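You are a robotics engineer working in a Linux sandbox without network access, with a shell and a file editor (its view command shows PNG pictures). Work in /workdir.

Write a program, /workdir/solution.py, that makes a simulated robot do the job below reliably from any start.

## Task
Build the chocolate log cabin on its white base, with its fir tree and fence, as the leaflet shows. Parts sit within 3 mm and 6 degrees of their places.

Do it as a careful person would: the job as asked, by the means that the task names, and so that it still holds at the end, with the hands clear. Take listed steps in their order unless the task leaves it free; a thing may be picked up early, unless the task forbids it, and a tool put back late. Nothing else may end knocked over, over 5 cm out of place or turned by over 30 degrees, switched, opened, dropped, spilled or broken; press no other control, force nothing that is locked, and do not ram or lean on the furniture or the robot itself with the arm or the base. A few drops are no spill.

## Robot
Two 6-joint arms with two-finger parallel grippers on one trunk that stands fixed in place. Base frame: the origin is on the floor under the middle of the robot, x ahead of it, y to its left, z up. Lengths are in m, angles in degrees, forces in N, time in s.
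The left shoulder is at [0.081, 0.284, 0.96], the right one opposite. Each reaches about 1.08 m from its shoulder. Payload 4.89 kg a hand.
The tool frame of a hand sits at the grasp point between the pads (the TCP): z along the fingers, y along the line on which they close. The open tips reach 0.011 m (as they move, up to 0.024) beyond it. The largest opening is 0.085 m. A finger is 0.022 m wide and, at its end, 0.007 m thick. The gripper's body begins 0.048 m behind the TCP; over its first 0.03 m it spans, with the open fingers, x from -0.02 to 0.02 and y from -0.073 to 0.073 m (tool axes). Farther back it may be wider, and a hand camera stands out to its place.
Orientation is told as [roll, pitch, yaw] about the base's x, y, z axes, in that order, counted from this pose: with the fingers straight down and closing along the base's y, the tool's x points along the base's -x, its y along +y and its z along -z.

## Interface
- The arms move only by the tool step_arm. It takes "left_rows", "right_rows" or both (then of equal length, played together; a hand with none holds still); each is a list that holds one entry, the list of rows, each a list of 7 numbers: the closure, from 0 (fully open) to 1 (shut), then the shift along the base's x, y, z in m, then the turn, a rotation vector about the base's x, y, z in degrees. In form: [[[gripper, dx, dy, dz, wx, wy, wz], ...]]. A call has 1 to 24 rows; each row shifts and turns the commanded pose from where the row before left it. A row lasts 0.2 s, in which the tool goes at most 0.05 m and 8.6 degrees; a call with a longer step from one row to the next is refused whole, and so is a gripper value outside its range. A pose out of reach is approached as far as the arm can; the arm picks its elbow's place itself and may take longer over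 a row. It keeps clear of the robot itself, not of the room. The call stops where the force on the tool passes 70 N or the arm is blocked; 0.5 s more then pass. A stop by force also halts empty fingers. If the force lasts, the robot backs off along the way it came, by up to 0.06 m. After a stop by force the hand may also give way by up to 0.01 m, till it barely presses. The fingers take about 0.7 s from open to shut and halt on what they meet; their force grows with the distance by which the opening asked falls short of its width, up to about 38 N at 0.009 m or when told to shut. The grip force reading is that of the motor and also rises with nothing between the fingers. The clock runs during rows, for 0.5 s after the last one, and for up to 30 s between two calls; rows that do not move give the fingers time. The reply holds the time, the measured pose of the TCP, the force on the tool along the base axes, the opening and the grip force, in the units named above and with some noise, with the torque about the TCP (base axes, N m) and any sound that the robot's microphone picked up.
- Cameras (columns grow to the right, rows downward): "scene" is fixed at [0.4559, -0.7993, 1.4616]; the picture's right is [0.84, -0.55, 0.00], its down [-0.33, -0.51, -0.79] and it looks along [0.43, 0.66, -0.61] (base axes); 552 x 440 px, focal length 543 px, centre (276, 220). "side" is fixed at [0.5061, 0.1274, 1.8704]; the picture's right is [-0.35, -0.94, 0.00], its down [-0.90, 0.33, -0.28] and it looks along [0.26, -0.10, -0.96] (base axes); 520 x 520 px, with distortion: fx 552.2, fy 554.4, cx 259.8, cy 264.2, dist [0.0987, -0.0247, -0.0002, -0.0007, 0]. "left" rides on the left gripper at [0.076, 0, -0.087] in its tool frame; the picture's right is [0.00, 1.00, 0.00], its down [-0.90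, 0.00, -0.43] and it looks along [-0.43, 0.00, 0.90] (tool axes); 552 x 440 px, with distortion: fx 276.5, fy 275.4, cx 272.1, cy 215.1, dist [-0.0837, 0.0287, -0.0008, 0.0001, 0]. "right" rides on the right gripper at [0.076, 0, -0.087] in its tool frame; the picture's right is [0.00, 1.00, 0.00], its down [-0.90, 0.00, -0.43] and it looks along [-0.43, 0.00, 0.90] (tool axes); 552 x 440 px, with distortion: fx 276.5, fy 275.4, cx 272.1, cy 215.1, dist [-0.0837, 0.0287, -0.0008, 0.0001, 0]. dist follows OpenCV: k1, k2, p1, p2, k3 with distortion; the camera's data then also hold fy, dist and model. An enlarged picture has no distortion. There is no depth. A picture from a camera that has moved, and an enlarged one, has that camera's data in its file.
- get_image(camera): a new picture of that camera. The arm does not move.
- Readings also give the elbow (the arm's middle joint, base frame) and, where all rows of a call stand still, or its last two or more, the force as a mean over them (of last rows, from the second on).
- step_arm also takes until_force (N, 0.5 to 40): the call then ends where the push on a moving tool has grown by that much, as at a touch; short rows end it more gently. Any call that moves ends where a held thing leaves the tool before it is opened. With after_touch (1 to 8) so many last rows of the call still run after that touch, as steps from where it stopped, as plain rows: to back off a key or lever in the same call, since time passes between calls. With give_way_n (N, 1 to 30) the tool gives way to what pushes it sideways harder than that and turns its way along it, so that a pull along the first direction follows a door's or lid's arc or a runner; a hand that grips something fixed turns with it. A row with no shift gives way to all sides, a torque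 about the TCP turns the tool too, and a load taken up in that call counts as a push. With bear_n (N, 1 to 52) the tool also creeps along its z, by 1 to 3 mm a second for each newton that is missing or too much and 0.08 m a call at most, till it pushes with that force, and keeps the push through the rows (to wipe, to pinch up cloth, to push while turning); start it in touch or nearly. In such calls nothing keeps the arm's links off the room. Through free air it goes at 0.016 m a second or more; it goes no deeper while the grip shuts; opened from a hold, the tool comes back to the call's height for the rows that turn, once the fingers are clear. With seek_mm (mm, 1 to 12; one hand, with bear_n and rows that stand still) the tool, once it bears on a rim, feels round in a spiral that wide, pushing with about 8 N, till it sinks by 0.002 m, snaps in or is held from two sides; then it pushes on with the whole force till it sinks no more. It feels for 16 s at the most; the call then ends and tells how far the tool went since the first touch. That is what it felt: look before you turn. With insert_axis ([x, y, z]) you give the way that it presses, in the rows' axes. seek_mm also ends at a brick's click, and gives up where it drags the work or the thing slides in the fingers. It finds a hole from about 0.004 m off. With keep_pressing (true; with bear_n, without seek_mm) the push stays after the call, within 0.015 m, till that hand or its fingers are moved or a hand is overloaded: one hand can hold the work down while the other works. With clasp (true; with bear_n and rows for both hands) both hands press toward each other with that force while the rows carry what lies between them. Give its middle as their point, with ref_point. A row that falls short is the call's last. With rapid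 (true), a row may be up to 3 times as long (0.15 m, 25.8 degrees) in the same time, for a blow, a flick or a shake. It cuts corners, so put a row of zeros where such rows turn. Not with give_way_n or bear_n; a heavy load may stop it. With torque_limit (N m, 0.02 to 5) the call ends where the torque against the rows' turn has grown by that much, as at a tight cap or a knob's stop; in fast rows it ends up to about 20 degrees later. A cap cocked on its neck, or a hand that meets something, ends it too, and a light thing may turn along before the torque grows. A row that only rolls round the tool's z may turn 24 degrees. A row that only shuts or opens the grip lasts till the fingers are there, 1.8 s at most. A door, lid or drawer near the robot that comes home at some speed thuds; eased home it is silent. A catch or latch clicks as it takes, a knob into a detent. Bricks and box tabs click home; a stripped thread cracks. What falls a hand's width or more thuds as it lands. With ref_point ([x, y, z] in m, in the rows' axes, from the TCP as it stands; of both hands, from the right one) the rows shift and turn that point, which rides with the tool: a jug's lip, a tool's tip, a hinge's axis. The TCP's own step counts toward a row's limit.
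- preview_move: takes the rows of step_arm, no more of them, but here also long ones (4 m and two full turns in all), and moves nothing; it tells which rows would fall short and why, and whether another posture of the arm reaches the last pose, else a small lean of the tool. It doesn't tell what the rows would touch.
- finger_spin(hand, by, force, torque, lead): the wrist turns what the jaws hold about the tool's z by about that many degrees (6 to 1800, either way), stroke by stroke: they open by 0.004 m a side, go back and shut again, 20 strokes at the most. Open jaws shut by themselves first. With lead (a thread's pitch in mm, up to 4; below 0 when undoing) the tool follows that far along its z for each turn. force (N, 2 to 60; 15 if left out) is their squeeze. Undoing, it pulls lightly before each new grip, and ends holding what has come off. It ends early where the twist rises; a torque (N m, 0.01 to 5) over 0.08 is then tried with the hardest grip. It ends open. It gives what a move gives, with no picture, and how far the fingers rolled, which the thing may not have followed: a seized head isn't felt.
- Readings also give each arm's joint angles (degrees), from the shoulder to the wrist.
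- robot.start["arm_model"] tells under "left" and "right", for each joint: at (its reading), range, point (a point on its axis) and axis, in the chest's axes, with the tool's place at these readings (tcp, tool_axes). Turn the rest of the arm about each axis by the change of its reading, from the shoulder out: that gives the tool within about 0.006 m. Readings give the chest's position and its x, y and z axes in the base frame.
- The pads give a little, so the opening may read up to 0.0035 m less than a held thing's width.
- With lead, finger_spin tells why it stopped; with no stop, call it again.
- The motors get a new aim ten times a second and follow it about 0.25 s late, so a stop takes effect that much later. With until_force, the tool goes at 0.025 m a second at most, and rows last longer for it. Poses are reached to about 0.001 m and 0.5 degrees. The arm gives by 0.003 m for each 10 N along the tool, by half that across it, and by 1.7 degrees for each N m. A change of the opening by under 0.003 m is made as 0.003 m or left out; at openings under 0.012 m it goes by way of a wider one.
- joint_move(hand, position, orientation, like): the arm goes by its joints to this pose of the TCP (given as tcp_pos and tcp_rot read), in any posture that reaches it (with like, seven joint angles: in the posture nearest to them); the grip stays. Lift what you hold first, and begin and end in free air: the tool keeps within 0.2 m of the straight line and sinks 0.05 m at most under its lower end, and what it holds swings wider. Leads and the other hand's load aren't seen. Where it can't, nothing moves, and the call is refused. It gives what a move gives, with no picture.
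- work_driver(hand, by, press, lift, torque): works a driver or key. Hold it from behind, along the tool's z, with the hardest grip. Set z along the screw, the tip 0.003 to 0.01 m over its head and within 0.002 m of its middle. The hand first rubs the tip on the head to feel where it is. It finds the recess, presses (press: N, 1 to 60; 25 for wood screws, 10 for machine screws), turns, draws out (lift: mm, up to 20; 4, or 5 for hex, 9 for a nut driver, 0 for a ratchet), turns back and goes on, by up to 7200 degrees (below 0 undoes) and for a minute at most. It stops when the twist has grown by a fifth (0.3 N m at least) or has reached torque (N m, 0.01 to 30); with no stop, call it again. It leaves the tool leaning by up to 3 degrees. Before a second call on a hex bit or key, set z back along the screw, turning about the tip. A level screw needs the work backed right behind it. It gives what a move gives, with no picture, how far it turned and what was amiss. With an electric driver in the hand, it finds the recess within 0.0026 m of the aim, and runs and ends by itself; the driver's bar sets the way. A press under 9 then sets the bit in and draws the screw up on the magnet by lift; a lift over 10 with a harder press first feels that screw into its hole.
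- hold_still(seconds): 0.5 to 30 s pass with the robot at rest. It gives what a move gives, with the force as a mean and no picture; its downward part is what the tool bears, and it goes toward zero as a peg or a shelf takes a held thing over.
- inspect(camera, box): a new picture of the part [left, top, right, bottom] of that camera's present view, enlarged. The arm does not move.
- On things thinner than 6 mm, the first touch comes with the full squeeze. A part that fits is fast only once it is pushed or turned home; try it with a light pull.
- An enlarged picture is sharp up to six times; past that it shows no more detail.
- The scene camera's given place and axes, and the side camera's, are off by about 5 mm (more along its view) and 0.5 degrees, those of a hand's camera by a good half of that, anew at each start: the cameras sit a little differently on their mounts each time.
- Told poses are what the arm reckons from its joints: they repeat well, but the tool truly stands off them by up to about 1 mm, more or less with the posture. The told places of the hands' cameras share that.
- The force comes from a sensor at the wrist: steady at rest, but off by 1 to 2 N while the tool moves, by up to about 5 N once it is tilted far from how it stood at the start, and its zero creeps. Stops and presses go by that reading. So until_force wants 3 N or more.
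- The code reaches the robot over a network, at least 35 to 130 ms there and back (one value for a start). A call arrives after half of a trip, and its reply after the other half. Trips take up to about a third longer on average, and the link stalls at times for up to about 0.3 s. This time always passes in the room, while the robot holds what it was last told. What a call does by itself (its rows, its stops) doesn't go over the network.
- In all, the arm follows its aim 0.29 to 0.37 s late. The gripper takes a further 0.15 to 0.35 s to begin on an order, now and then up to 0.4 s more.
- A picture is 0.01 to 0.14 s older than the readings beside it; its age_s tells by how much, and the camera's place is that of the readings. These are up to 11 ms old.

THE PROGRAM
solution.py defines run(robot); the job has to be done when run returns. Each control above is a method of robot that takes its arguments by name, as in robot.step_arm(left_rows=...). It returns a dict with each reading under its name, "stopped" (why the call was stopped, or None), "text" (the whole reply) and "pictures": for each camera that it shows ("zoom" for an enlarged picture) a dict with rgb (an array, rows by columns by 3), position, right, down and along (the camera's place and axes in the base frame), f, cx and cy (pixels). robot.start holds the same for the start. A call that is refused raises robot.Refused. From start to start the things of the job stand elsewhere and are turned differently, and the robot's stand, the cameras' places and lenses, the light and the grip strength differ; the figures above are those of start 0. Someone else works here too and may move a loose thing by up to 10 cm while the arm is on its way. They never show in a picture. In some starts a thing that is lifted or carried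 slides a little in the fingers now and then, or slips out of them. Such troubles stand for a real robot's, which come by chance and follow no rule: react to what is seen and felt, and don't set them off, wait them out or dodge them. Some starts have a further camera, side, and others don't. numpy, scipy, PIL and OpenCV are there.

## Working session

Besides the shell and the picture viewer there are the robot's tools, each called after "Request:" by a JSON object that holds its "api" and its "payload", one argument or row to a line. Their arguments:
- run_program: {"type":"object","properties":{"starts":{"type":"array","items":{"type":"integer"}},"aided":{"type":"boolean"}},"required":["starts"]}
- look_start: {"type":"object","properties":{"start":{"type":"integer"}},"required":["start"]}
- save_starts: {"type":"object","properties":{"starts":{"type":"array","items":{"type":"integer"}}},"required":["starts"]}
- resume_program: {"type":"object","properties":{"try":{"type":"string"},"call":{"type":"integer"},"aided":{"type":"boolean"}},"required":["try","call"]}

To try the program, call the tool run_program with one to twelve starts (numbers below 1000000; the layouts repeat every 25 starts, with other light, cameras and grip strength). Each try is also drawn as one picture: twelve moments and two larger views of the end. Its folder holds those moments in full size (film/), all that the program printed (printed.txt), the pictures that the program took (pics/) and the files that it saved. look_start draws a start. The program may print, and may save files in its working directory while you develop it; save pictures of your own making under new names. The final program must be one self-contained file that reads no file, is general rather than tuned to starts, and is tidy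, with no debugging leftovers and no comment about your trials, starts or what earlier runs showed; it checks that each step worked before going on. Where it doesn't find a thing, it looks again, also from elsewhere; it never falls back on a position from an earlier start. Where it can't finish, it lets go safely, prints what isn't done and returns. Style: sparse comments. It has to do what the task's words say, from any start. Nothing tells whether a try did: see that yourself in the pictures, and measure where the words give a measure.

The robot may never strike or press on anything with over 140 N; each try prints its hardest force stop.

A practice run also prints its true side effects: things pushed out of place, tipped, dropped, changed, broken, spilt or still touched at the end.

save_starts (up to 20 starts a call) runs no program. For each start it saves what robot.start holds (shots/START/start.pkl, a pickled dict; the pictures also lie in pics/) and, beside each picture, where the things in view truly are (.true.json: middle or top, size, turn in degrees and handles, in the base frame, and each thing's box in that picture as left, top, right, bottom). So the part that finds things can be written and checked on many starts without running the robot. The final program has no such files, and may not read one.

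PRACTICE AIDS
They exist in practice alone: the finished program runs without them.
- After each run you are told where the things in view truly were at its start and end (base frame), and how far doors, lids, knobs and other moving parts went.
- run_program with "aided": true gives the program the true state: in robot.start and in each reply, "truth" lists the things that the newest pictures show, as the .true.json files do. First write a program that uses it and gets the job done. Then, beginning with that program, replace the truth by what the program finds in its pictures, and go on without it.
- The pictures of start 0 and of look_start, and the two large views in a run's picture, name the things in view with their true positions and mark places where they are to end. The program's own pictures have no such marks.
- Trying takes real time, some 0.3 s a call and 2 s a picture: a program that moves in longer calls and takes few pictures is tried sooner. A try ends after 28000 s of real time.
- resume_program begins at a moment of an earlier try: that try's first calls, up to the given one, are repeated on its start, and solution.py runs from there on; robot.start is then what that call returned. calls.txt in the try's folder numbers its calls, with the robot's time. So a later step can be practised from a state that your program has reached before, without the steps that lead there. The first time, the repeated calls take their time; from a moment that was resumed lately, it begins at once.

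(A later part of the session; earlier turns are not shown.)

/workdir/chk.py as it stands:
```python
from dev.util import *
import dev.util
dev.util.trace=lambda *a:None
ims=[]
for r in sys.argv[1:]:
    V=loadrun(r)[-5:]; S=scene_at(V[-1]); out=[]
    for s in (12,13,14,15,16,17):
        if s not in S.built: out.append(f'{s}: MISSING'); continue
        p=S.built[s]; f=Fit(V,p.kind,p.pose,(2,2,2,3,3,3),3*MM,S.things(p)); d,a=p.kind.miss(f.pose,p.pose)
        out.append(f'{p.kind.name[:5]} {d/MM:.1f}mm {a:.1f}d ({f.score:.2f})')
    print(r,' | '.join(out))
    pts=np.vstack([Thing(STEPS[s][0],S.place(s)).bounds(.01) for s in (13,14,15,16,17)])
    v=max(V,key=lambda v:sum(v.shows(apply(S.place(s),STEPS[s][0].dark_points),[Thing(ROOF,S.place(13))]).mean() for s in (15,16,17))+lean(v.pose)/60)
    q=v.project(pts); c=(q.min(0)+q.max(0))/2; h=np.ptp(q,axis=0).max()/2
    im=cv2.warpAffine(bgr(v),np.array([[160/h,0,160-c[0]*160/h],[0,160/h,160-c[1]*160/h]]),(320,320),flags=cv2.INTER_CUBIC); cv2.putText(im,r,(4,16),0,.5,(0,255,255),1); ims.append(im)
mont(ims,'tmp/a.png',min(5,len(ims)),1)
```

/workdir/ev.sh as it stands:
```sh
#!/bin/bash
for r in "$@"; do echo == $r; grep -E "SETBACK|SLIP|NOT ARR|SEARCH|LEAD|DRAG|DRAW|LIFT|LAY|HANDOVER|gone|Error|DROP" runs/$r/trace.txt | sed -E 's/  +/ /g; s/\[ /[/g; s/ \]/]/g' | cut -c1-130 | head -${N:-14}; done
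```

```bash
cd /workdir && ./ev.sh 019_start24 019_start28 019_start30 019_start33 2>&1 | head -80; OMP_NUM_THREADS=1 python chk.py 019_start24 019_start28 019_start30 019_start33
```

```text
== 019_start24
[286 420s p93] SETBACK [753.65 4.33 761.1]
[298 441s p98] SEARCH ['gable']
[320 468s p108] LEAD [786.53 13.59]
[331 492s p113] SETBACK [753.24 4.27 760.46]
[342 509s p118] SEARCH ['gable']
[363 534s p128] LEAD [786.51 15.18]
[374 558s p133] LEAD [774.14 56.]
[384 573s p138] LEAD [542.3 242.02]
[394 587s p143] SETBACK [753.53 4.45 761.11]
[404 603s p148] SEARCH ['gable']
== 019_start28
== 019_start30
== 019_start33
[65 129s p28] SETBACK [665.75 -12.56 749.89]
019_start24 door 0.5mm 0.2d (0.46) | roof 0.3mm 0.2d (0.56) | chimn 0.2mm 0.4d (0.53) | lower 1.0mm 0.6d (0.42) | upper 1.1mm 0.2d (0.48) | fence 0.3mm 0.2d (0.49)
019_start28 door 0.5mm 0.5d (0.49) | roof 1.0mm 0.4d (0.52) | chimn 1.0mm 0.5d (0.49) | lower 1.0mm 1.0d (0.47) | upper 1.4mm 0.2d (0.45) | fence 1.6mm 0.7d (0.44)
019_start30 door 0.8mm 1.9d (0.53) | roof 0.9mm 0.2d (0.57) | chimn 0.8mm 0.2d (0.56) | lower 1.1mm 0.7d (0.54) | upper 1.0mm 1.1d (0.54) | fence 0.7mm 1.3d (0.54)
019_start33 door 0.6mm 0.7d (0.49) | roof 0.8mm 0.1d (0.58) | chimn 1.0mm 0.2d (0.56) | lower 0.6mm 1.0d (0.50) | upper 0.9mm 0.8d (0.51) | fence 0.5mm 0.9d (0.54)
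```

```bash
cd /workdir && cat src/c_vision.py src/d_arm.py
```

```text
# ---------------------------------------------------------------- pictures

LYING, SEATED, TUMBLED = (6, 6, 0.7, 0.3, 0.3, 6), (2, 2, 1.5, 2, 2, 2), (6, 6, 6, 10, 10, 10)
ONE_VIEW = 1.5, 1.5, 1, 0.3, 0.3, 0.5


class View:
    """A picture without distortion and the pose of the camera that took it."""

    def __init__(self, picture, mount=np.eye(4), blockers=()):
        self.rgb = np.asarray(picture["rgb"], np.uint8)
        self.smooth = cv2.GaussianBlur(self.rgb.astype(np.float32), (0, 0), 0.8)
        self.told = camera_pose(picture)
        self.pose = self.told @ mount
        self.focal = np.array([picture["f"], picture.get("fy", picture["f"])])
        self.centre = np.array([picture["cx"], picture["cy"]]) - 0.5
        self.size = np.array(self.rgb.shape[1::-1])
        self.blockers = list(blockers)

    @property
    def eye(self):
        return self.pose[:3, 3]

    def project(self, points):
        q = apply(inv(self.pose), points)
        return q[..., :2] / np.maximum(q[..., 2:], 1e-3) * self.focal + self.centre

    def on_level(self, pixels, z):
        xy = (np.asarray(pixels, float) - self.centre) / self.focal
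        rays = np.concatenate([xy, np.ones_like(xy[..., :1])], -1) @ self.pose[:3, :3].T
        return self.eye + rays * (z - self.eye[2]) / np.minimum(rays[..., 2:], -1e-3)

    def shows(self, points, others=(), margin=3):
        pixels = self.project(points)
        seen = ((pixels > margin) & (pixels < self.size - 1 - margin)).all(1)
        for grow, things in ((0.8 * MM, self.blockers), (-0.3 * MM, others)):
            for shape, T in things:
                if seen.any():
                    back = inv(T)
                    seen[seen] = ~shape.hides(apply(back, self.eye), apply(back, points[seen]), grow)
        return seen

    def colours(self, pixels):
        flat = pixels.reshape(len(pixels), -1, 2).astype(np.float32)
        found = cv2.remap(self.smooth, flat[..., 0], flat[..., 1], cv2.INTER_LINEAR,
                          borderMode=cv2.BORDER_REPLICATE)
        return found.reshape(*pixels.shape[:-1], 3)

    def silhouette(self, shape, T):
        mask = np.zeros(self.rgb.shape[:2], np.uint8)
        for solid in shape.solids:
            pixels = np.clip(self.project(apply(T, solid)), -4000, 4000)
            cv2.fillConvexPoly(mask, cv2.convexHull((pixels * 8).round().astype(np.int32)), 1, shift=3)
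        return mask

    def scale(self, point):
        return self.focal[0] / max(apply(inv(self.pose), point)[2], 0.05)

    def free(self, others=()):
        """The pixels that neither the hand nor one of the other things covers."""
        covered = np.zeros(self.rgb.shape[:2], np.uint8)
        for shape, T in [*self.blockers, *others]:
            covered |= self.silhouette(shape, T)
        return cv2.dilate(covered, np.ones((7, 7))) == 0

    def relative(self):
        """The colours as shares of those of the ground nearby."""
        small = cv2.medianBlur(cv2.resize(self.rgb, None, fx=0.25, fy=0.25, interpolation=cv2.INTER_AREA), 5)
        n = int(0.14 * self.scale(self.on_level(self.size / 2, TABLE + 0.05)) / 4) | 1
        ground = cv2.morphologyEx(small, cv2.MORPH_CLOSE, np.ones((n, n)))
        return (self.smooth + 1) / (cv2.resize(ground, tuple(self.size)) + np.float32(1))

    def gloom(self):
        """Below 0 for the table's own colour, up to 1 in deep shadow, mostly more for chocolate of any colour."""
        least, most = self.relative.min(2), self.relative.max(2)
        return (0.62 - least + 0.5 * (1 - least / most)) / 0.25

    def darkness(self, tinted=False):
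        """From 0 to 1; with `tinted`, shadows and what is neither reddish nor greenish count for less."""
        if not tinted:
            return np.clip(self.gloom, 0, 1)
        red, green, _ = np.moveaxis(self.relative, 2, 0)
        return np.clip(self.gloom / 1.7, 0, 1) * np.clip(0.4 + 6 * abs(red - green) / (red + green), 0, 1)


def camera_pose(picture):
    axes = np.column_stack([picture[k] for k in ("right", "down", "along")])
    return frame(Rotation.from_matrix(axes).as_matrix(), picture["position"])


class Edges:
    """The steps of colour found in a view across the visible edges of a shape."""

    def __init__(self, view, shape, T, reach, others=()):
        self.view = view
        seen = ~shape.hides(apply(inv(T), view.eye), shape.points)
        seen[seen] = view.shows(apply(T, shape.points[seen]), others)
        points, along = shape.points[seen], shape.along[seen]
        pixels = view.project(apply(T, points))
        scale = view.focal[0] / apply(inv(view.pose) @ T, points)[:, 2]
        tangent = view.project(apply(T, points + MM * along)) - pixels
        keep = np.linalg.norm(tangent, axis=1) > 0.2 * MM * scale
        self.points, self.pixels, self.scale = points[keep], pixels[keep], scale[keep]
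        self.count = len(self.points)
        if not self.count:
            return
        tangent = unit(tangent[keep])
        self.normal = tangent[:, ::-1] * [1, -1]
        n = int(np.clip(reach * np.median(self.scale), 3, 70)) + 2
        offsets = np.arange(-n, n + 1)
        line = self.pixels[:, None] + offsets[:, None] * self.normal[:, None]
        profile = np.mean([view.colours(line + k * tangent[:, None]) for k in (-1.5, 0, 1.5)], axis=0)
        slope = np.linalg.norm(profile[:, 2:] - profile[:, :-2], axis=2)
        before, peak, after = slope[:, :-2], slope[:, 1:-1], slope[:, 2:]
        wide = cv2.blur(slope, (9, 1))[:, 1:-1]
        strength = np.where((peak > before) & (peak >= after), np.maximum(peak - 0.7 * wide - 1.0, 0), 0)
        place = offsets[2:-2] + 0.5 * (after - before) / np.maximum(2 * peak - before - after, 1e-3)
        best = np.argsort(-strength, axis=1)[:, :5]
        self.place = np.take_along_axis(place, best, 1)
        strength = np.take_along_axis(strength, best, 1)
        self.strength = strength / (strength + 8)

    def match(self, T, blur):
        """Per sample: the way to its edge in pixels, the trust in that, and the tolerance used."""
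        moved = ((self.view.project(apply(T, self.points)) - self.pixels) * self.normal).sum(1)
        miss = self.place - moved[:, None]
        sigma = np.maximum(blur * self.scale, 0.7)
        like = self.strength * np.exp(-0.5 * np.minimum((miss / sigma[:, None]) ** 2, 60))
        share = like ** 2 / ((like ** 2).sum(1, keepdims=True) + 1e-12)
        return (share * miss).sum(1), like.max(1), sigma

    def jacobian(self, T):
        to_camera = inv(self.view.pose) @ T
        q = apply(to_camera, self.points)
        n = self.normal * self.view.focal / q[:, 2:]
        g = np.column_stack([n, -(n * q[:, :2]).sum(1) / q[:, 2]]) @ to_camera[:3, :3]
        return np.hstack([g, np.cross(self.points, g)])


class Fit:
    """The pose near a guess at which the edges of a shape lie on those of the views.

    `slack` holds the expected errors of the guess (3 in mm, 3 in degrees), in level axes or those of `about`.
    """

    def __init__(self, views, shape, guess, slack, reach=4 * MM, others=(), start=None, about=None):
        seen_from = inv(shift(*guess[:3, 3]) if about is None else about) @ guess
        R, p = seen_from[:3, :3], seen_from[:3, 3]
        root = np.block([[R, np.cross(p, R.T).T], [0 * R, R]]) / (np.array(slack) * UNITS)[:, None]
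        prior = root.T @ root
        self.pose = guess if start is None else start
        self.score, self.count, self.info = 0.0, 0, prior
        while True:
            found = [e for e in (Edges(v, shape, self.pose, reach, others) for v in views) if e.count]
            if not found:
                return
            for blur in reach * np.array([0.5, 0.5, 0.35, 0.25, 0.18]):
                info, pull = prior.copy(), -prior @ twist(inv(guess) @ self.pose)
                for edges in found:
                    miss, trust, sigma = edges.match(self.pose, blur)
                    J = edges.jacobian(self.pose)
                    weighted = J.T * (0.3 * trust / sigma ** 2)
                    info += weighted @ J
                    pull += weighted @ miss
                self.pose = self.pose @ motion(np.linalg.solve(info, pull))
            if reach < 0.7 * MM:
                break
            reach /= 2
        trust = np.concatenate([e.match(self.pose, 0.25 * MM)[1] for e in found])
        self.score, self.count, self.info = trust.mean(), len(trust), info


def best_fit(views, shape, guesses, *limits, **options):
    return max((Fit(views, shape, T, *limits, **options) for T in guesses), key=lambda fit: fit.score * fit.count ** 0.3)


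def edge_match(view, shape, T, way):
    """How well the view bears out those edges of a shape that tell its place along a way (in its own axes)."""
    edges = Edges(view, shape, T, 2 * MM)
    if not edges.count:
        return 0.0
    weights = (edges.jacobian(T)[:, :3] @ way / edges.scale) ** 2
    return edges.match(T, 0.5 * MM)[1] @ weights / (weights.sum() + 0.3)


def by_its_peg(views, T):
    """The roof's pose, turned so that its peg is at the end where the views show it."""
    poses = [Fit([view], ROOF, T, ONE_VIEW, 2.4 * MM).pose for view in views]
    return T @ max((turn("z", 0), turn("z", 180)),
                   key=lambda S: sum(edge_match(view, ROOF_PEG, P @ S, (1, 0, 0)) for view, P in zip(views, poses)))


def scattered(T, step):
    return [T @ at(x, y) for x in (0, -step, step) for y in (0, -step, step)]


class Darkness:
    """A grid over the table that tells how dark each spot looks in the views."""

    def __init__(self, views, area, table, known=(), tinted=False, cell=3 * MM):
        self.low, self.cell = np.r_[area[0], table], cell
        self.size = tuple(np.ceil(np.subtract(area[1], area[0]) / cell).astype(int))
        self.sources = [(v, np.dstack([v.darkness(tinted), np.ones_like(v.gloom)]) * v.free(known)[..., None]) for v in views]
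        self.layer = functools.cache(self.layer)

    def tally(self, k):
        """For each spot of a layer, the sum of its darkness over the views and the number of views that show it."""
        total = np.zeros((*self.size, 2), np.float32)
        for view, source in self.sources:
            P = (inv(view.pose) @ shift(*self.low + [0, 0, k * self.cell]))[:3]
            K = np.vstack([np.column_stack([np.diag(view.focal), view.centre]), UP])
            H = K @ np.column_stack([P[:, 1] * self.cell, P[:, 0] * self.cell, P[:, 3]])
            total += cv2.warpPerspective(source, H, total.shape[1::-1], flags=cv2.WARP_INVERSE_MAP | 1)
        return total[..., 0], total[..., 1]

    def layer(self, k):
        dark, shown = self.tally(k)
        return dark / np.maximum(shown, 0.5)

    def blobs(self, z):
        """Numbers the dark patches at a height, each with its surroundings; 0 is bare."""
        dark = ndimage.binary_opening(self.layer(round((z - self.low[2]) / self.cell)) > 0.55, np.ones((2, 2)))
        away, nearest = ndimage.distance_transform_edt(~dark, return_indices=True)
        return np.where(away * self.cell < 0.012, ndimage.label(dark)[0][tuple(nearest)], 0)

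    def mean(self, points, cells):
        """The mean darkness of the points, shifted over the table to each of the cells."""
        levels = np.round((points[:, 2] - self.low[2]) / self.cell).astype(int)
        steps = np.round(points / self.cell).astype(int) @ [self.size[1], 1, 0]
        return np.mean([self.layer(k).take(cells + step, mode="clip") for k, step in zip(levels, steps)], axis=0)

    def matches(self, dark, light, regions, step, count=1, period=360):
        """For each region, the shifts and turns on the table that best put `dark` and `light` points on such spots."""
        cells = np.flatnonzero(regions)
        yaws = np.arange(0, period, step)
        turns = [turn("z", yaw) @ shift(*-dark[0, :2]) for yaw in yaws]
        inside = np.array([self.mean(apply(T, dark), cells) for T in turns])
        scores = inside - 0.6 * np.array([self.mean(apply(T, light), cells) for T in turns])
        for region in range(1, regions.max() + 1):
            here = np.flatnonzero(regions.flat[cells] == region)
            left = scores[:, here]
            for _ in range(count):
                n, k = np.unravel_index(left.argmax(), left.shape)
                if inside[n, here[k]] > 0.6 and left[n, k] > 0.3:
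                    yield shift(*self.low[:2] + np.multiply(divmod(cells[here[k]], self.size[1]), self.cell)) @ turns[n]
                left[abs(wrap(yaws - yaws[n], period)) < 35] = -1

    def evidence(self, solids, height=0.17):
        """For each spot above the table: 1 if it is dark for no known reason, below 0 if it is light or taken."""
        dark, shown = np.moveaxis([self.tally(k) for k in range(round(height / self.cell))], 0, -1)
        field = 0.4 + 0.6 * shown / np.maximum(shown, 3) - 2.6 * (shown - dark) / len(self.sources)
        cells = np.argwhere(field > -0.5)
        for shape, T in solids:
            local = apply(inv(T), self.low + cells * self.cell)
            taken = ((local > shape.low) & (local < shape.high)).all(1)
            taken[taken] = shape.distance(local[taken]) < 0
            field[tuple(cells[taken].T)] = -2
        return field

    @staticmethod
    def clumps(field, count):
        """The cells of the largest clumps of evidence."""
        labels = ndimage.label(ndimage.uniform_filter(field, 2) > 0.62, np.ones((3, 3, 3)))[0]
        sizes = np.bincount(labels.ravel())[1:]
        return [np.argwhere(labels == n + 1) for n in np.argsort(-sizes)[:count] if sizes[n] >= 10]

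    def tumbled(self, field, seeds, points, count):
        """Poses near the seeds, turned any way, in which the points lie on the evidence and cover much of it."""
        rng, sides = np.random.default_rng(0), 1 / np.ptp(points, axis=0)
        sights = unit(np.array([view.eye for view, _ in self.sources]) - self.low - seeds.mean(0) * self.cell)

        def score(R, p):
            cells = R @ ((points - points.mean(0)) / self.cell).T + p[..., None]
            cover = (abs(sights @ R) @ unit(sides)).mean(1)
            return ndimage.map_coordinates(field, cells.transpose(1, 0, 2), order=1, cval=-2).mean(1) + 0.6 * (cover - 1)

        R, p = Rotation.random(12000, 0).as_matrix(), rng.choice(seeds, 12000).astype(float)
        scores = score(R, p)
        for keep, step in (600, 1), (250, 0.5), (count, 0.2):
            R, p, scores = (column[np.argsort(-scores)[:keep]] for column in (R, p, scores))
            for _ in range(40):
                Q = Rotation.from_rotvec(rng.normal(0, 0.15 * step, p.shape)).as_matrix() @ R
                q = p + rng.normal(0, step, p.shape)
                tried = score(Q, q)
                better = tried > scores
                R[better], p[better], scores[better] = Q[better], q[better], tried[better]
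        return [frame(R[n], self.low + p[n] * self.cell) @ shift(*-points.mean(0))
                for n in np.argsort(-scores) if scores[n] > max(0.1, scores.max() - 0.15)]


def surroundings(corners):
    """Points on the ground just around something."""
    ways = np.array([turn("z", yaw)[:3, 0] for yaw in range(10, 360, 20)])
    points = corners[(ways @ corners.T).argmax(1)] + 7 * MM * ways
    points[:, 2] = corners[:, 2].min()
    return np.vstack([share * points + (1 - share) * np.roll(points, 1, axis=0) for share in (0.25, 0.75)])


def contrast(view, shape, T, others=()):
    """How dark the view is inside the shape's outline, and how much of that darkness goes on outside it."""
    inside, scale = view.silhouette(shape, T), view.scale(T[:3, 3])
    inner = np.r_[view.gloom[(inside > 0) & view.free()], 0]
    away, around = cv2.distanceTransform(1 - inside, cv2.DIST_L2, 3) / scale / MM, view.free(others)
    alike = np.clip(2.5 * view.gloom / max(np.median(inner), 1.5) - 0.7, 0, 1) * around
    worst = cv2.blur(alike * (abs(away - 8) < 2), (round(16 * MM * scale),) * 2).max()
    return np.clip(inner, 0, 1).mean(), np.r_[alike[(abs(away - 4) < 2) & around], 0].mean() + worst


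# ---------------------------------------------------------------- the arms

FULL_OPENING = 85.4
STRETCH, SIDESTEP, WRIST, TOOL, LINK_RADIUS = 0.816, 0.134, 0.1, 0.242, 0.06
ELBOW_ROOM = 0.21
PARKED_ARM = Shape([box((-150, 60), (-90, 90), (-30, 400))], step=25)


def tip_reach(opening):
    """How far the finger tips reach beyond the TCP at an opening (mm)."""
    return np.sqrt(57 ** 2 - (opening / 2 - 5.7) ** 2) - 33


@functools.cache
def gripper_shape(opening):
    a, t = opening / 2, tip_reach(opening)
    knuckle = [(53, -62 - 0.25 * opening), (66 + 0.06 * opening, -67 - 0.25 * opening)]
    finger = [
        box((-11, 11), (a, a + 7), (t - 38, t)),
        box((-8, 8), (a + 6, a + 13.5), (t - 42, t - 6)),
        bar([(a + 1, t - 38), (a + 13, t - 38), (a + 31, t - 44), (a + 34, t - 58), (a + 1, t - 58)], (-14, 14)),
        bar([(a + 34, t - 49), (a + 20, t - 56)] + knuckle, (-14, 14)),
        bar([(0.8 * a + 2, t - 54), (0.8 * a + 16, t - 54), (7, -84), (21, -84)], (-20, 20)),
    ]
    body = [
        bar(mirrored([(22, -49), (42, -80), (42, -100)]), (-20, 20)),
        bar(mirrored(knuckle + [(40, -100)]), (-14, 14)),
        [(43 * np.cos(k * 45 * DEG), 43 * np.sin(k * 45 * DEG), z) for k in range(8) for z in (-98, -190)],
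        box((-57, -30), (-22, 22), (-120, -79)),
    ]
    camera = plate([(60, -92), (90, -77), (101, -101), (71, -115), (36, -127), (36, -115)], 44)
    solids = finger + [np.array(s) * [1, -1, 1] for s in finger] + body
    return Shape(solids + [camera], step=4), Shape(solids, step=50)


def pad_shape(opening):
    """The finger pads as their own camera sees them."""
    a, t = opening / 2, tip_reach(opening) - 0.3
    corner = [(5.5 + 5.5 * np.cos(k), t - 5.5 + 5.5 * np.sin(k)) for k in np.linspace(0, np.pi / 2, 9)]
    outline = mirrored([(11, t - 37)] + corner)
    solids = [[(x, side * y, z) for x, z in outline for y in (a, a + 6.45)] for side in (-1, 1)]
    x, z = corner[3]
    return Shape(solids, [((x, side * a, z), (x, side * (a + 6.45), z)) for side in (-1, 1)], step=1)


class Kinematics:
    """A posture is: azimuth, reach and height of the forearm's end, wrist pitch, wrist swing, spin."""

    def __init__(self, shoulder, side):
        self.shoulder, self.side = np.array(shoulder), side
        self.home = shift(*self.shoulder + [0.46, 0, 0.09]) @ DOWN
        self.keep_out = Thing(PARKED_ARM, shift(*self.home[:3, 3] * [1, -1, 1]))
        self.leeway = abs(self.shoulder[1]) + ELBOW_ROOM

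    def posture(self, T):
        (xx, xy, xz), (yx, yy, yz), (zx, zy, zz) = np.moveaxis(T[..., :3, :3], (-1, -2), (0, 1))
        x, y, z = np.moveaxis(T[..., :3, 3] - TOOL * T[..., :3, 2] - self.shoulder, -1, 0)
        azimuth = np.arctan2(y, x) - np.arcsin(self.side * SIDESTEP / np.maximum(np.hypot(x, y), SIDESTEP))
        c, s = np.cos(azimuth), np.sin(azimuth)
        pitch, swing = np.arctan2(c * zx + s * zy, -zz), np.arcsin(np.clip(c * zy - s * zx, -1, 1))
        level, steep = np.cos(pitch), np.sin(pitch)
        spin = np.arctan2(level * (c * yx + s * yy) + steep * yz, -level * (c * xx + s * xy) - steep * xz)
        return np.array([azimuth, c * x + s * y - WRIST * level, z - WRIST * steep, pitch, swing, spin])

    def spare_reach(self, T):
        """How much further the arm could stretch at these poses; negative where it can't take them."""
        _, out, up, pitch, swing, spin = self.posture(T)
        fine = (out > 0.28) & (abs(pitch) < 95 * DEG) & (abs(swing) < 66 * DEG)
        spare = np.minimum(STRETCH - np.hypot(out, up), (172 - abs(spin) / DEG) * 2 * MM)
        return np.where(fine, spare, -1)

    def joints(self, q):
        """The TCP's pose, and points along the forearm and the wrist."""
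        plane = shift(*self.shoulder) @ turn("z", q[0] / DEG)
        first = np.array([q[1], 0, q[2]])
        second = first + [0, self.side * SIDESTEP, 0]
        wrist = shift(*second) @ turn("y", -q[3] / DEG) @ shift(WRIST)
        tool = wrist @ turn("x", q[4] / DEG) @ DOWN @ turn("z", q[5] / DEG) @ shift(z=TOOL)
        links = [np.linspace(first / 2, first, 9), np.linspace(first, second, 4), np.linspace(second, wrist[:3, 3], 3)]
        return plane @ tool, apply(plane, np.vstack(links))

    def body(self, T, opening):
        """The hand, the wrist and the forearm at a pose, as things to keep clear of."""
        links, cube = self.joints(self.posture(T))[1], np.array(box(*[span(0, 2 * LINK_RADIUS)] * 3))
        solids = [np.vstack([links[i] + cube, links[j] + cube]) / MM for i, j in ((0, 8), (9, 12), (13, 15))]
        return [Thing(Shape(solids, step=40), np.eye(4)), Thing(gripper_shape(round(opening))[0], T)]

    def between(self, A, B):
        """Poses on the way by the joints from A to B, about a row apart."""
        q, r = self.posture(A), self.posture(B)
        poses = [self.joints(p)[0] for p in np.linspace(q, r, 9)]
        rows = 8 * np.max([np.divide(gap(*pair), (0.043, 7.6)) for pair in itertools.pairwise(poses)])
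        return [self.joints(p)[0] for p in np.linspace(q, r, int(rows) + 2)[1:]]

    def drawn_in(self, T):
        """The pose, drawn toward the shoulder as far as the reach demands."""
        inward = unit((self.shoulder - T[:3, 3]) * [1, 1, 0])
        for _ in range(60):
            if np.hypot(*self.posture(T)[1:3]) < STRETCH - 2 * MM:
                break
            T = shift(*inward * 2 * MM) @ T
        return T

    def column(self, T, height):
        """Poses from T up to a height above it, as straight as the reach allows."""
        steps = np.linspace(0, height, int(np.ceil(height / 0.03)) + 1)[1:]
        return [T] + [self.drawn_in(raised(T, step)) for step in steps]


def row(A, B):
    return np.r_[B[:3, 3] - A[:3, 3], twist(B @ inv(A))[3:] / DEG]


class Arm(Kinematics):
    def __init__(self, robot, name):
        start = robot.start
        shoulder = np.add(start["chest position"], start["arm_model"][name]["point"][0])
        super().__init__(shoulder, 1 if name == "right" else -1)
        self.robot, self.name = robot, name
        self.read(start)
        self.aim, self.closure = self.pose, 0.0
        self.leeway = max(self.leeway, abs(self.joints(self.posture(self.pose))[1][:, 1]).max() + LINK_RADIUS + 0.02)
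        self.mount, self.mount_readings = np.eye(4), []
        self.lens = start["pictures"][name]
        self.note_mount(self.lens)
        self.load, self.load_width = None, 0.0

    def read(self, reply):
        R = Rotation.from_euler("xyz", reply[self.name + "_tcp_rot"], degrees=True).as_matrix()
        self.pose = frame(R, reply[self.name + "_tcp_pos"]) @ DOWN
        self.opening = reply[self.name + "_gripper_width"] / MM
        self.force = np.array(reply[self.name + "_ft_force"])
        self.grip_force = reply[self.name + "_grasp_force"]

    def note_mount(self, picture):
        self.mount_readings.append(twist(inv(self.pose) @ camera_pose(picture)))
        self.told_mount = motion(np.mean(self.mount_readings, axis=0))

    @property
    def camera(self):
        return self.told_mount @ self.mount

    @property
    def hand(self):
        return Thing(gripper_shape(round(self.opening))[1], self.pose)

    @property
    def parked(self):
        return gap(self.aim, self.home)[0] < 0.01

    @property
    def held(self):
        return Thing(self.load.kind, self.pose @ self.load.pose)

    @property
    def sag(self):
        """How far the load could slide down and still hang in the fingers."""
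        if not self.load:
            return 0.0
        points = apply(self.load.pose, self.load.kind.outline)
        top = points[abs(points[:, 0]) < 0.012, 2].min(initial=1)
        return float(np.clip((tip_reach(self.load_width) - 10) * MM - top, 0, 0.03))

    def facing(self, T, distance):
        """The pose, fingers down in the axes of T, in which the camera sees T's origin clear of the fingers."""
        return T @ DOWN @ shift(*-apply(self.camera, distance * unit(np.array([0, -0.22, 1]))))

    def step(self, rows, **options):
        rows = [[self.closure, *map(float, numbers)] for numbers in rows]
        reply = self.robot.step_arm(**{self.name + "_rows": [rows]}, **options)
        self.read(reply)
        return reply["stopped"]

    def open_to(self, opening):
        self.closure = float(np.clip(1 - opening / FULL_OPENING, 0, 1))
        for _ in range(3):
            before = self.opening
            self.step(np.zeros((2, 6)))
            if abs(self.opening - opening) < 1.5 or abs(self.opening - before) < 0.3:
                break

    def pinches(self, width):
        """Whether something of about this width keeps the fingers apart."""
        if abs(self.opening - width) > 3 or self.grip_force < 4:
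            self.step(np.zeros((3, 6)))
        return abs(self.opening - width) < 3

    def keeps_hold(self):
        """Whether the load is still between the fingers, which close in on it if it has slid to a thinner place."""
        if not self.pinches(self.load_width):
            if self.opening < self.load_width:
                self.open_to(0)
            self.load_width = self.opening
        return self.opening > 3

    def follow(self, poses, pace=0.045, **options):
        """Moves through the poses by at most `pace` a row; False if that ended early."""
        path = [self.aim]
        for T in poses:
            origin, v = path[-1], twist(inv(path[-1]) @ T)
            n = int(max(np.linalg.norm(v[:3]) / pace, np.linalg.norm(v[3:]) / min(8 * DEG, 6 * pace))) + 1
            path += [origin @ motion(v * k / n) for k in range(1, n + 1)]
        for first in range(0, len(path) - 1, 24):
            part = path[first:first + 25]
            stopped = self.step([row(A, B) for A, B in itertools.pairwise(part)], **options)
            far, angle = gap(part[-1], self.pose)
            if stopped or far > 4 * MM or angle > 2.5:
                self.aim = self.pose
                return False
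            self.aim = part[-1]
            if not options:
                self.aim = self.aim @ motion(0.25 * twist(inv(self.aim) @ self.pose))
        return True

    def settle(self, T, within=0.3 * MM):
        """Goes to a pose and corrects for the friction in the joints."""
        if np.dot(gap(T, self.aim), (1 / MM, 1)) > 2:
            self.follow([T], pace=0.005, until_force=6)
        for _ in range(3):
            far, angle = gap(T, self.pose)
            if max(far, angle * MM) < within or far > 4 * MM or angle > 3:
                break
            self.step([0.8 * row(self.pose, T)])
        self.aim = self.pose
        return gap(T, self.pose)[0] < 1.5 * MM

    def picture(self, points, bare=False):
        """An enlarged view of the points from where the hand is; unless `bare`, the load counts as in the way."""
        q = apply(inv(self.pose @ self.camera), points)
        pixels = q[:, :2] / np.maximum(q[:, 2:], 0.02) * self.lens["f"] + [self.lens["cx"], self.lens["cy"]]
        size = np.array(self.lens["rgb"].shape[1::-1])
        low, high = np.clip(pixels.min(0), 0, size), np.clip(pixels.max(0), 0, size)
        half = size / 2 * np.clip(((high - low) / size).max(), 0.2, 1)
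        middle = np.clip((low + high) / 2, half, size - half)
        window = [int(round(v)) for v in (*(middle - half), *(middle + half))]
        picture = self.robot.inspect(camera=self.name, box=window)["pictures"]["zoom"]
        self.note_mount(picture)
        self.pose = camera_pose(picture) @ inv(self.told_mount)
        return View(picture, self.mount, [self.hand, self.held] if self.load and not bare else [self.hand])

    def calibrate(self, base_views, base, finger_views):
        """Finds how the camera truly sits on the hand. Returns the base's pose, or None if the views disagree."""
        def sighting(view, fit, doubt):
            spread = np.linalg.inv(fit.info) + np.diag((doubt * UNITS) ** 2)
            return inv(view.pose) @ fit.pose, np.linalg.cholesky(np.linalg.inv(spread)).T

        fits = [(v, best_fit([v], BASE, scattered(base, 8), (8, 8, 8, 1, 1, 3), 8 * MM)) for v in base_views]
        trace("base scores", np.array([f.score for _, f in fits]))
        sightings = [(v.told, None, *sighting(v, fit, np.repeat([0.3, 0.05], 3))) for v, fit in fits if fit.score > 0.4]
        count = len(sightings)
        if count < 4:
            return None
        for view, tool, opening in finger_views:
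            fit = Fit([view], pad_shape(opening), tool, (3, 3, 3, 0.4, 0.4, 0.4), 6 * MM)
            trace("finger score", fit.score)
            if fit.score > 0.35:
                sightings.append((view.told, tool, *sighting(view, fit, np.repeat([0.25, 0.4], 3))))

        def misses(x):
            mount, moved = motion(x[:6] * UNITS), base @ motion(x[6:] * UNITS)
            level = np.r_[x[:6] / np.repeat([3, 0.4], 3), moved[2, :2] / (0.03 * DEG), (moved[2, 3] - TABLE) / MM]
            return np.concatenate([weight @ twist(inv(moved if T is None else T) @ told @ mount @ seen)
                                   for told, T, seen, weight in sightings] + [level])

        result = least_squares(misses, np.zeros(12), loss="soft_l1", f_scale=2)
        trace("calibration", self.name, result.x, "\n", result.fun[:-9].reshape(-1, 6))
        if abs(result.fun[:6 * count]).max() > 7:
            return None
        self.mount = motion(result.x[:6] * UNITS)
        return base @ motion(result.x[6:] * UNITS)
```

```bash
cd /workdir && cat src/e_scene.py
```

```text
# ---------------------------------------------------------------- what is on the table

WORK_AREA = (0.52, -0.85), (1.25, 0.8)
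TOLERANCE = 3 * MM, 6


@dataclasses.dataclass(eq=False)
class Thing:
    kind: Shape
    pose: np.ndarray
    doubtful: bool = False

    def __iter__(self):
        return iter((self.kind, self.pose))

    @property
    def middle(self):
        return apply(self.pose, self.kind.middle)

    @property
    def bottom(self):
        return apply(self.pose, self.kind.corners)[:, 2].min()

    @property
    def upright(self):
        return max((self.pose @ S)[2, 2] for S in self.kind.symmetries) > 0.985

    def bounds(self, margin):
        return apply(self.pose, box(*zip(self.kind.low - margin, self.kind.high + margin)))

    def clearance(self, others, limit):
        """The distance to the nearest of the others, up to a limit; negative if one overlaps."""
        middle = self.middle
        for other in others:
            if limit > -4 * MM and np.linalg.norm(other.middle - middle) < self.kind.radius + other.kind.radius + limit:
                between = inv(other.pose) @ self.pose
                limit = other.kind.nearest(apply(between, self.kind.outline), limit)
                limit = self.kind.nearest(apply(inv(between), other.kind.outline), limit)
        return limit


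def dots(x, y, z):
    return np.array(box(x, y, [z]), float) * MM


def dotted_rim(x, y, z):
    return np.vstack([dots(np.linspace(-x, x, 12), (-y, y), z), dots((-x, x), np.linspace(-y, y, 8), z)])


def fixture_probes(shape, racked):
    """Points of the base, the rack with these kinds or the leaflet that look dark, and points that look light."""
    if shape is BASE:
        sills = dots((13, -77), (16, -28, -14, 2, 30, 46, 60), 32)
        return np.vstack([sills, dotted_rim(124, 84, 6)]), np.vstack([dotted_rim(106, 68, SLAB), dotted_rim(140, 100, 0)])
    if shape is RACK:
        return (np.vstack([apply(IN_RACK[kind], kind.dark_points[::3]) for kind in racked]),
                np.vstack([surroundings(apply(IN_RACK[kind], kind.corners))[::2] for kind in racked]))
    drawings = dots((35, 50, 123, 138), (-162, -180, -144, -81, 0, 81, 162), 2)
    paper = [dots((-40, -15, 10, 90), np.linspace(-200, 200, 10), 2), dots((45, 133), np.linspace(-283, 283, 8), 2)]
    return apply(turn("y", -60), drawings), apply(turn("y", -60), np.vstack(paper))


class Scene:
    def __init__(self):
        self.table = TABLE
        self.fixtures, self.loose, self.built = {}, [], {}
        self.ground = np.zeros((0, 2))

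    @property
    def base(self):
        return self.fixtures[BASE]

    def place(self, step):
        return self.base.pose @ STEPS[step][1]

    def steps_left(self):
        return [step for step in range(len(STEPS)) if step not in self.built]

    def things(self, *but):
        return [t for t in (*reversed(self.built.values()), *self.loose, *self.fixtures.values()) if t not in but]

    def dark_things(self, *but):
        return [Thing(TRIM, t.pose) if t.kind is BASE else t for t in self.things(*but) if t.kind is not RACK]

    def missing(self):
        kit = collections.Counter(kind for kind, _ in STEPS)
        return kit - collections.Counter(t.kind for t in self.things())

    def note_ground(self):
        """Whatever lies between things that stand on the table is table, too."""
        corners = np.vstack([self.ground] + [apply(T, kind.corners)[:, :2] for kind, T in self.things()])
        self.ground = corners[ConvexHull(corners).vertices]

    def elbow_room(self, arm):
        """How far out to its side an arm may swing: no further than it needs for the things seen there."""
        return (ELBOW_ROOM - arm.side * self.ground[:, 1]).max(initial=arm.leeway)

    def inland(self, points):
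        borders = ConvexHull(self.ground).equations
        return -(points[:, :2] @ borders[:, :2].T + borders[:, 2]).max(1)

    def find_fixture(self, shape, views):
        racked = [STEPS[step][0] for step in self.steps_left() if STEPS[step][0] in IN_RACK] or IN_RACK
        darkness, (dark, light) = Darkness(views, WORK_AREA, self.table), fixture_probes(shape, racked)
        level = shift(z=self.table)
        anywhere = np.minimum(darkness.blobs(self.table + dark[0, 2]), 1)
        matches = darkness.matches(apply(level, dark), apply(level, light), anywhere, 3, 4)
        guesses = [guess for T in matches for guess in scattered(T @ level, 10)]
        if guesses:
            fit = best_fit(views, shape, guesses, LYING, 8 * MM)
            trace("fixture", fit.score, fit.count, twist(fit.pose) / UNITS, len(guesses))
            if fit.score > (0.15 if shape is LEAFLET else 0.25):
                self.put_fixture(shape, fit.pose)

    def put_fixture(self, shape, T):
        fixture = self.fixtures.setdefault(shape, Thing(shape, T))
        fixture.pose = shift(*T[:3, 3]) @ turn("z", heading(T[:, 0]))
        for step, part in self.built.items():
            part.pose = self.place(step)

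    def refit_fixture(self, fixture, views, slack=(1.5, 1.5, 0.4, 0.05, 0.05, 0.5), reach=3 * MM):
        fit = Fit(views, *fixture, slack, reach, self.things(fixture))
        trace("  fixture", fit.score, fit.count, twist(inv(fixture.pose) @ fit.pose) / UNITS)
        found = fit.score > (0.4 if fixture.kind is BASE else 0.3)
        if found:
            self.put_fixture(fixture.kind, fit.pose)
        return found

    def judge(self, views, kind, guess, slack=LYING, reach=6 * MM, but=None):
        """How well the views bear out a part near a guess (0 to 1), and the part as fitted."""
        others, middle = self.things(but), apply(guess, kind.middle)
        others = [t for t in others if np.linalg.norm(t.middle - middle) < t.kind.radius + 0.15]
        worth = [v.shows(apply(guess, kind.dark_points), others).mean() ** 3 * v.scale(middle) for v in views]
        views = [views[k] for k in np.argsort(worth)[::-1][:3] if worth[k] > 0.3 * max(worth)]

        def appraise(T):
            fit = Fit(views, kind, T, slack, reach, others)
            if fit.count < 25:
                return 0.0, Thing(kind, T)
            alone = [Fit([v], kind, fit.pose, ONE_VIEW, 2.4 * MM, others) for v in views]
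            darks = [np.subtract(*contrast(v, kind, f.pose, self.dark_things(but))) for v, f in zip(views, alone)]
            sharp, dark = np.average([[f.score for f in alone], darks], 1, [f.count + 1 for f in alone])
            return (sharp + dark) / 2, Thing(kind, fit.pose, kind is ROOF)

        merit, part = appraise(guess)
        further = [appraise(part.pose @ shift(x)) for x in (-reach, reach) if merit > 0.3]
        return max([(merit, part), *further], key=lambda entry: entry[0])

    def sits(self, views, step, part):
        """Whether a part is at the place of a step; None where the views can't tell."""
        others, place = self.things(part), self.place(step)
        views = [view for view in views if view.shows(apply(place, part.kind.dark_points), others).mean() > 0.4]
        if not views:
            return None
        near, far = (Fit(views, part.kind, place, slack, reach, others)
                     for slack, reach in ((np.divide(SEATED, 4), 2 * MM), (SEATED, 5 * MM)))
        filled = np.mean([contrast(view, part.kind, near.pose)[0] for view in views])
        miss = max(np.divide(part.kind.miss(far.pose if far.score > near.score + 0.06 else near.pose, place), TOLERANCE))
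        trace("  sits", step, np.array([near.score, far.score, filled, miss]), len(views), near.count, twist(inv(place) @ far.pose) / UNITS)
        if near.score < 0.21 or near.score + filled < 0.85 or miss > 1.1:
            return False
        return near.score > 0.25 and near.score + filled > 0.97 and miss < 0.9 or None

    def find_parts(self, views, area=WORK_AREA, fallen=()):
        """Adds those of the missing parts that the views show; the `fallen` kinds may lie any way."""
        if RACK in self.fixtures:
            self.accept([self.judge(views, kind, self.fixtures[RACK].pose @ T)
                         for kind, T in IN_RACK.items() if self.missing()[kind]], 0.52)
        count = len(self.loose)
        while self.missing():
            found = [self.judge(views, *guess) for guess in self.guesses(views, area, fallen)]
            if not any(self.accept(found, least) for least in (0.62, 0.54, 0.4)):
                break
        for part in self.loose[count:]:
            part.doubtful |= part.kind in fallen
            if self.judge(views, *part, but=part)[0] < 0.5:
                trace("  dismissed", part.kind.name)
                self.loose.remove(part)

    def guesses(self, views, area, fallen):
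        darkness = Darkness(views, area, self.table, self.dark_things())
        blobs = darkness.blobs(self.table + 7 * MM)
        for kind in self.missing():
            for rest in kind.rests if kind in fallen else kind.rests[:1]:
                rest = raised(rest, self.table)
                dark, around = apply(rest, kind.dark_points), surroundings(apply(rest, kind.corners))
                for T in darkness.matches(dark, around, blobs, 6, 2, kind.period(rest)):
                    if Thing(kind, T @ rest).clearance(self.things(), MM) > -4 * MM:
                        yield kind, T @ rest, LYING
        if area is not WORK_AREA and any(kind in fallen for kind in self.missing()):
            tinted = Darkness(views, area, self.table, self.dark_things(), tinted=True)
            field = tinted.evidence(self.things())
            for kind, seeds in itertools.product([kind for kind in self.missing() if kind in fallen], tinted.clumps(field, 3)):
                unlike = []
                for T in tinted.tumbled(field, seeds, kind.dark_points, 120):
                    if len(unlike) < 14 and all(np.dot(kind.miss(T, other), (3 / MM, 1)) > 25 for other in unlike):
                        unlike.append(T)
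                        yield kind, T, TUMBLED

    def leads(self, views, spot):
        """Spots among the things that are dark for no known reason, the likeliest for a part lost at a spot first."""
        darkness = Darkness(views, WORK_AREA, self.table, self.dark_things(), tinted=True)
        labels, count = ndimage.label(np.minimum(darkness.layer(2), darkness.layer(4)) > 0.75)
        patches = [darkness.low[:2] + np.argwhere(labels == n + 1) * darkness.cell for n in range(count)]
        patches = [patch for patch in patches if len(patch) > 8 and self.inland(patch).max() > -0.1]
        patches.sort(key=lambda patch: np.linalg.norm(patch.mean(0) - spot[:2]) + 2 / len(patch))
        return [patch.mean(0) for patch in patches]

    def accept(self, found, least):
        count = len(self.loose)
        for merit, thing in sorted(found, key=lambda entry: 0.02 * (lean(entry[1].pose) > 10) - entry[0]):
            if merit > least and self.missing()[thing.kind] and thing.clearance(self.dark_things(), MM) > -2.5 * MM:
                self.loose.append(thing)
                trace("found", thing.kind.name, merit, thing.middle / MM, heading(thing.pose[:, 0]), thing.pose[2, :3])
        return self.loose[count:]

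    def revise(self, views, area, fallen):
        """Brings what the views show up to date."""
        def showing(thing):
            return [view for view in views if view.shows(apply(thing.pose, thing.kind.corners)).mean() > 0.85]

        for fixture in self.fixtures.values():
            if fixture.kind is not LEAFLET and showing(fixture) and not self.refit_fixture(fixture, views, LYING, 6 * MM):
                self.find_fixture(fixture.kind, views)
        for part in list(filter(showing, self.loose)):
            if (part.middle[:2] != np.clip(part.middle[:2], *area)).any():
                continue
            merit, seen = self.judge(views, *part, but=part)
            if merit > 0.5:
                part.pose = seen.pose
            elif merit < 0.3 or part.kind.miss(seen.pose, part.pose)[0] > 3 * MM:
                trace("  gone", part.kind.name, merit, part.middle / MM)
                self.loose.remove(part)
        for step in self.steps_left()[:1]:
            part = Thing(STEPS[step][0], self.place(step))
            if self.missing()[part.kind] and len(showing(part)) > 2 and self.sits(showing(part), step, part):
                self.built[step] = part
        if RACK not in self.fixtures:
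            self.find_fixture(RACK, views)
        self.find_parts(views, area, fallen)
        for step, part in sorted(self.built.items(), reverse=True):
            if area is WORK_AREA or self.missing():
                break
            if not self.pinned(step) and len(showing(part)) > 2 and self.sits(showing(part), step, part) is False:
                fallen.add(self.built.pop(step).kind)
                self.accept([self.judge(views, *part, TUMBLED)], 0.5)
                self.find_parts(views, area, fallen)
        self.note_ground()

    def pinned(self, step):
        """Whether a later part lies on the part of this step."""
        kind, T = self.built[step]
        later = [part for other, part in self.built.items() if other > step]
        return kind is not ROOF and Thing(kind, raised(T, 4 * MM)).clearance(later, MM) < -MM

    def room(self, arm, T, opening, limit, but=None, also=()):
        """The distance of the hand and its forearm from the table and the things on it, up to a limit."""
        hand, others = Thing(gripper_shape(round(opening))[0], T), [*also, *self.things(but), arm.keep_out]
        limit = hand.clearance(others, min(limit, apply(T, hand.kind.corners)[:, 2].min() - self.table + 3 * MM))
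        if limit > 0:
            links = arm.joints(arm.posture(T))[1]
            limit = min(limit, links[:, 2].min() - self.table - LINK_RADIUS,
                        self.elbow_room(arm) + (arm.side * links[:, 1]).min() - LINK_RADIUS)
            for kind, pose in others:
                limit = kind.nearest(apply(inv(pose), links), limit + LINK_RADIUS) - LINK_RADIUS
        return limit

    def roomy(self, arm, T, also=()):
        return arm.spare_reach(T) > 0.01 and self.room(arm, T, FULL_OPENING, 0.03, also=also) > 0.025

    def route(self, arm, goal, also, margin, sag=0.0):
        """A way to the goal that passes just high enough over everything, even if the load slides down by `sag`."""
        def clear(T):
            loads = [Thing(arm.load.kind, raised(T @ arm.load.pose, -down)) for down in {0, sag} if arm.load]
            return (all(t.clearance(self.things(), min(margin, t.bottom - self.table)) > 0.9 * margin for t in loads)
                    and self.room(arm, T, arm.opening, margin, also=also) > 0.9 * margin)

        for level in min(arm.aim[2, 3], goal[2, 3]) + np.arange(0, 0.26, 0.02):
            up, down = (arm.column(T, max(level - T[2, 3], 0)) for T in (arm.aim, goal))
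            across = arm.between(up[-1], down[-1])
            if all(map(clear, up[-1:] + across)):
                return up[1:] + up[1:][-1:] + across + down[1:][-1:] + down[-2::-1]
        return None

    def viewpoints(self, arm, point, distance, count):
        """Up to `count` unlike poses in which the hand's camera looks down on a point."""
        toward = shift(*point) @ turn("z", heading(point - arm.shoulder))
        poses = [arm.facing(toward @ turn("y", -tilt) @ turn("x", aside) @ turn("z", yaw), distance)
                 for tilt in (0, 15, 30, 45) for aside in (0, -20, 20) for yaw in (0, -40, 40, -80, 80, -120, 120)]
        poses = [T for T in poses if T[2, 3] > self.table + 0.11 and self.roomy(arm, T)]
        chosen = poses[:1]
        while len(chosen) < min(count, len(poses)):
            chosen.append(max(poses, key=lambda T: min(np.dot(gap(T, C), (400, 1)) for C in chosen)))
        return sorted(chosen, key=lambda T: arm.posture(T)[5] * -np.sign(arm.posture(arm.aim)[5]))
```

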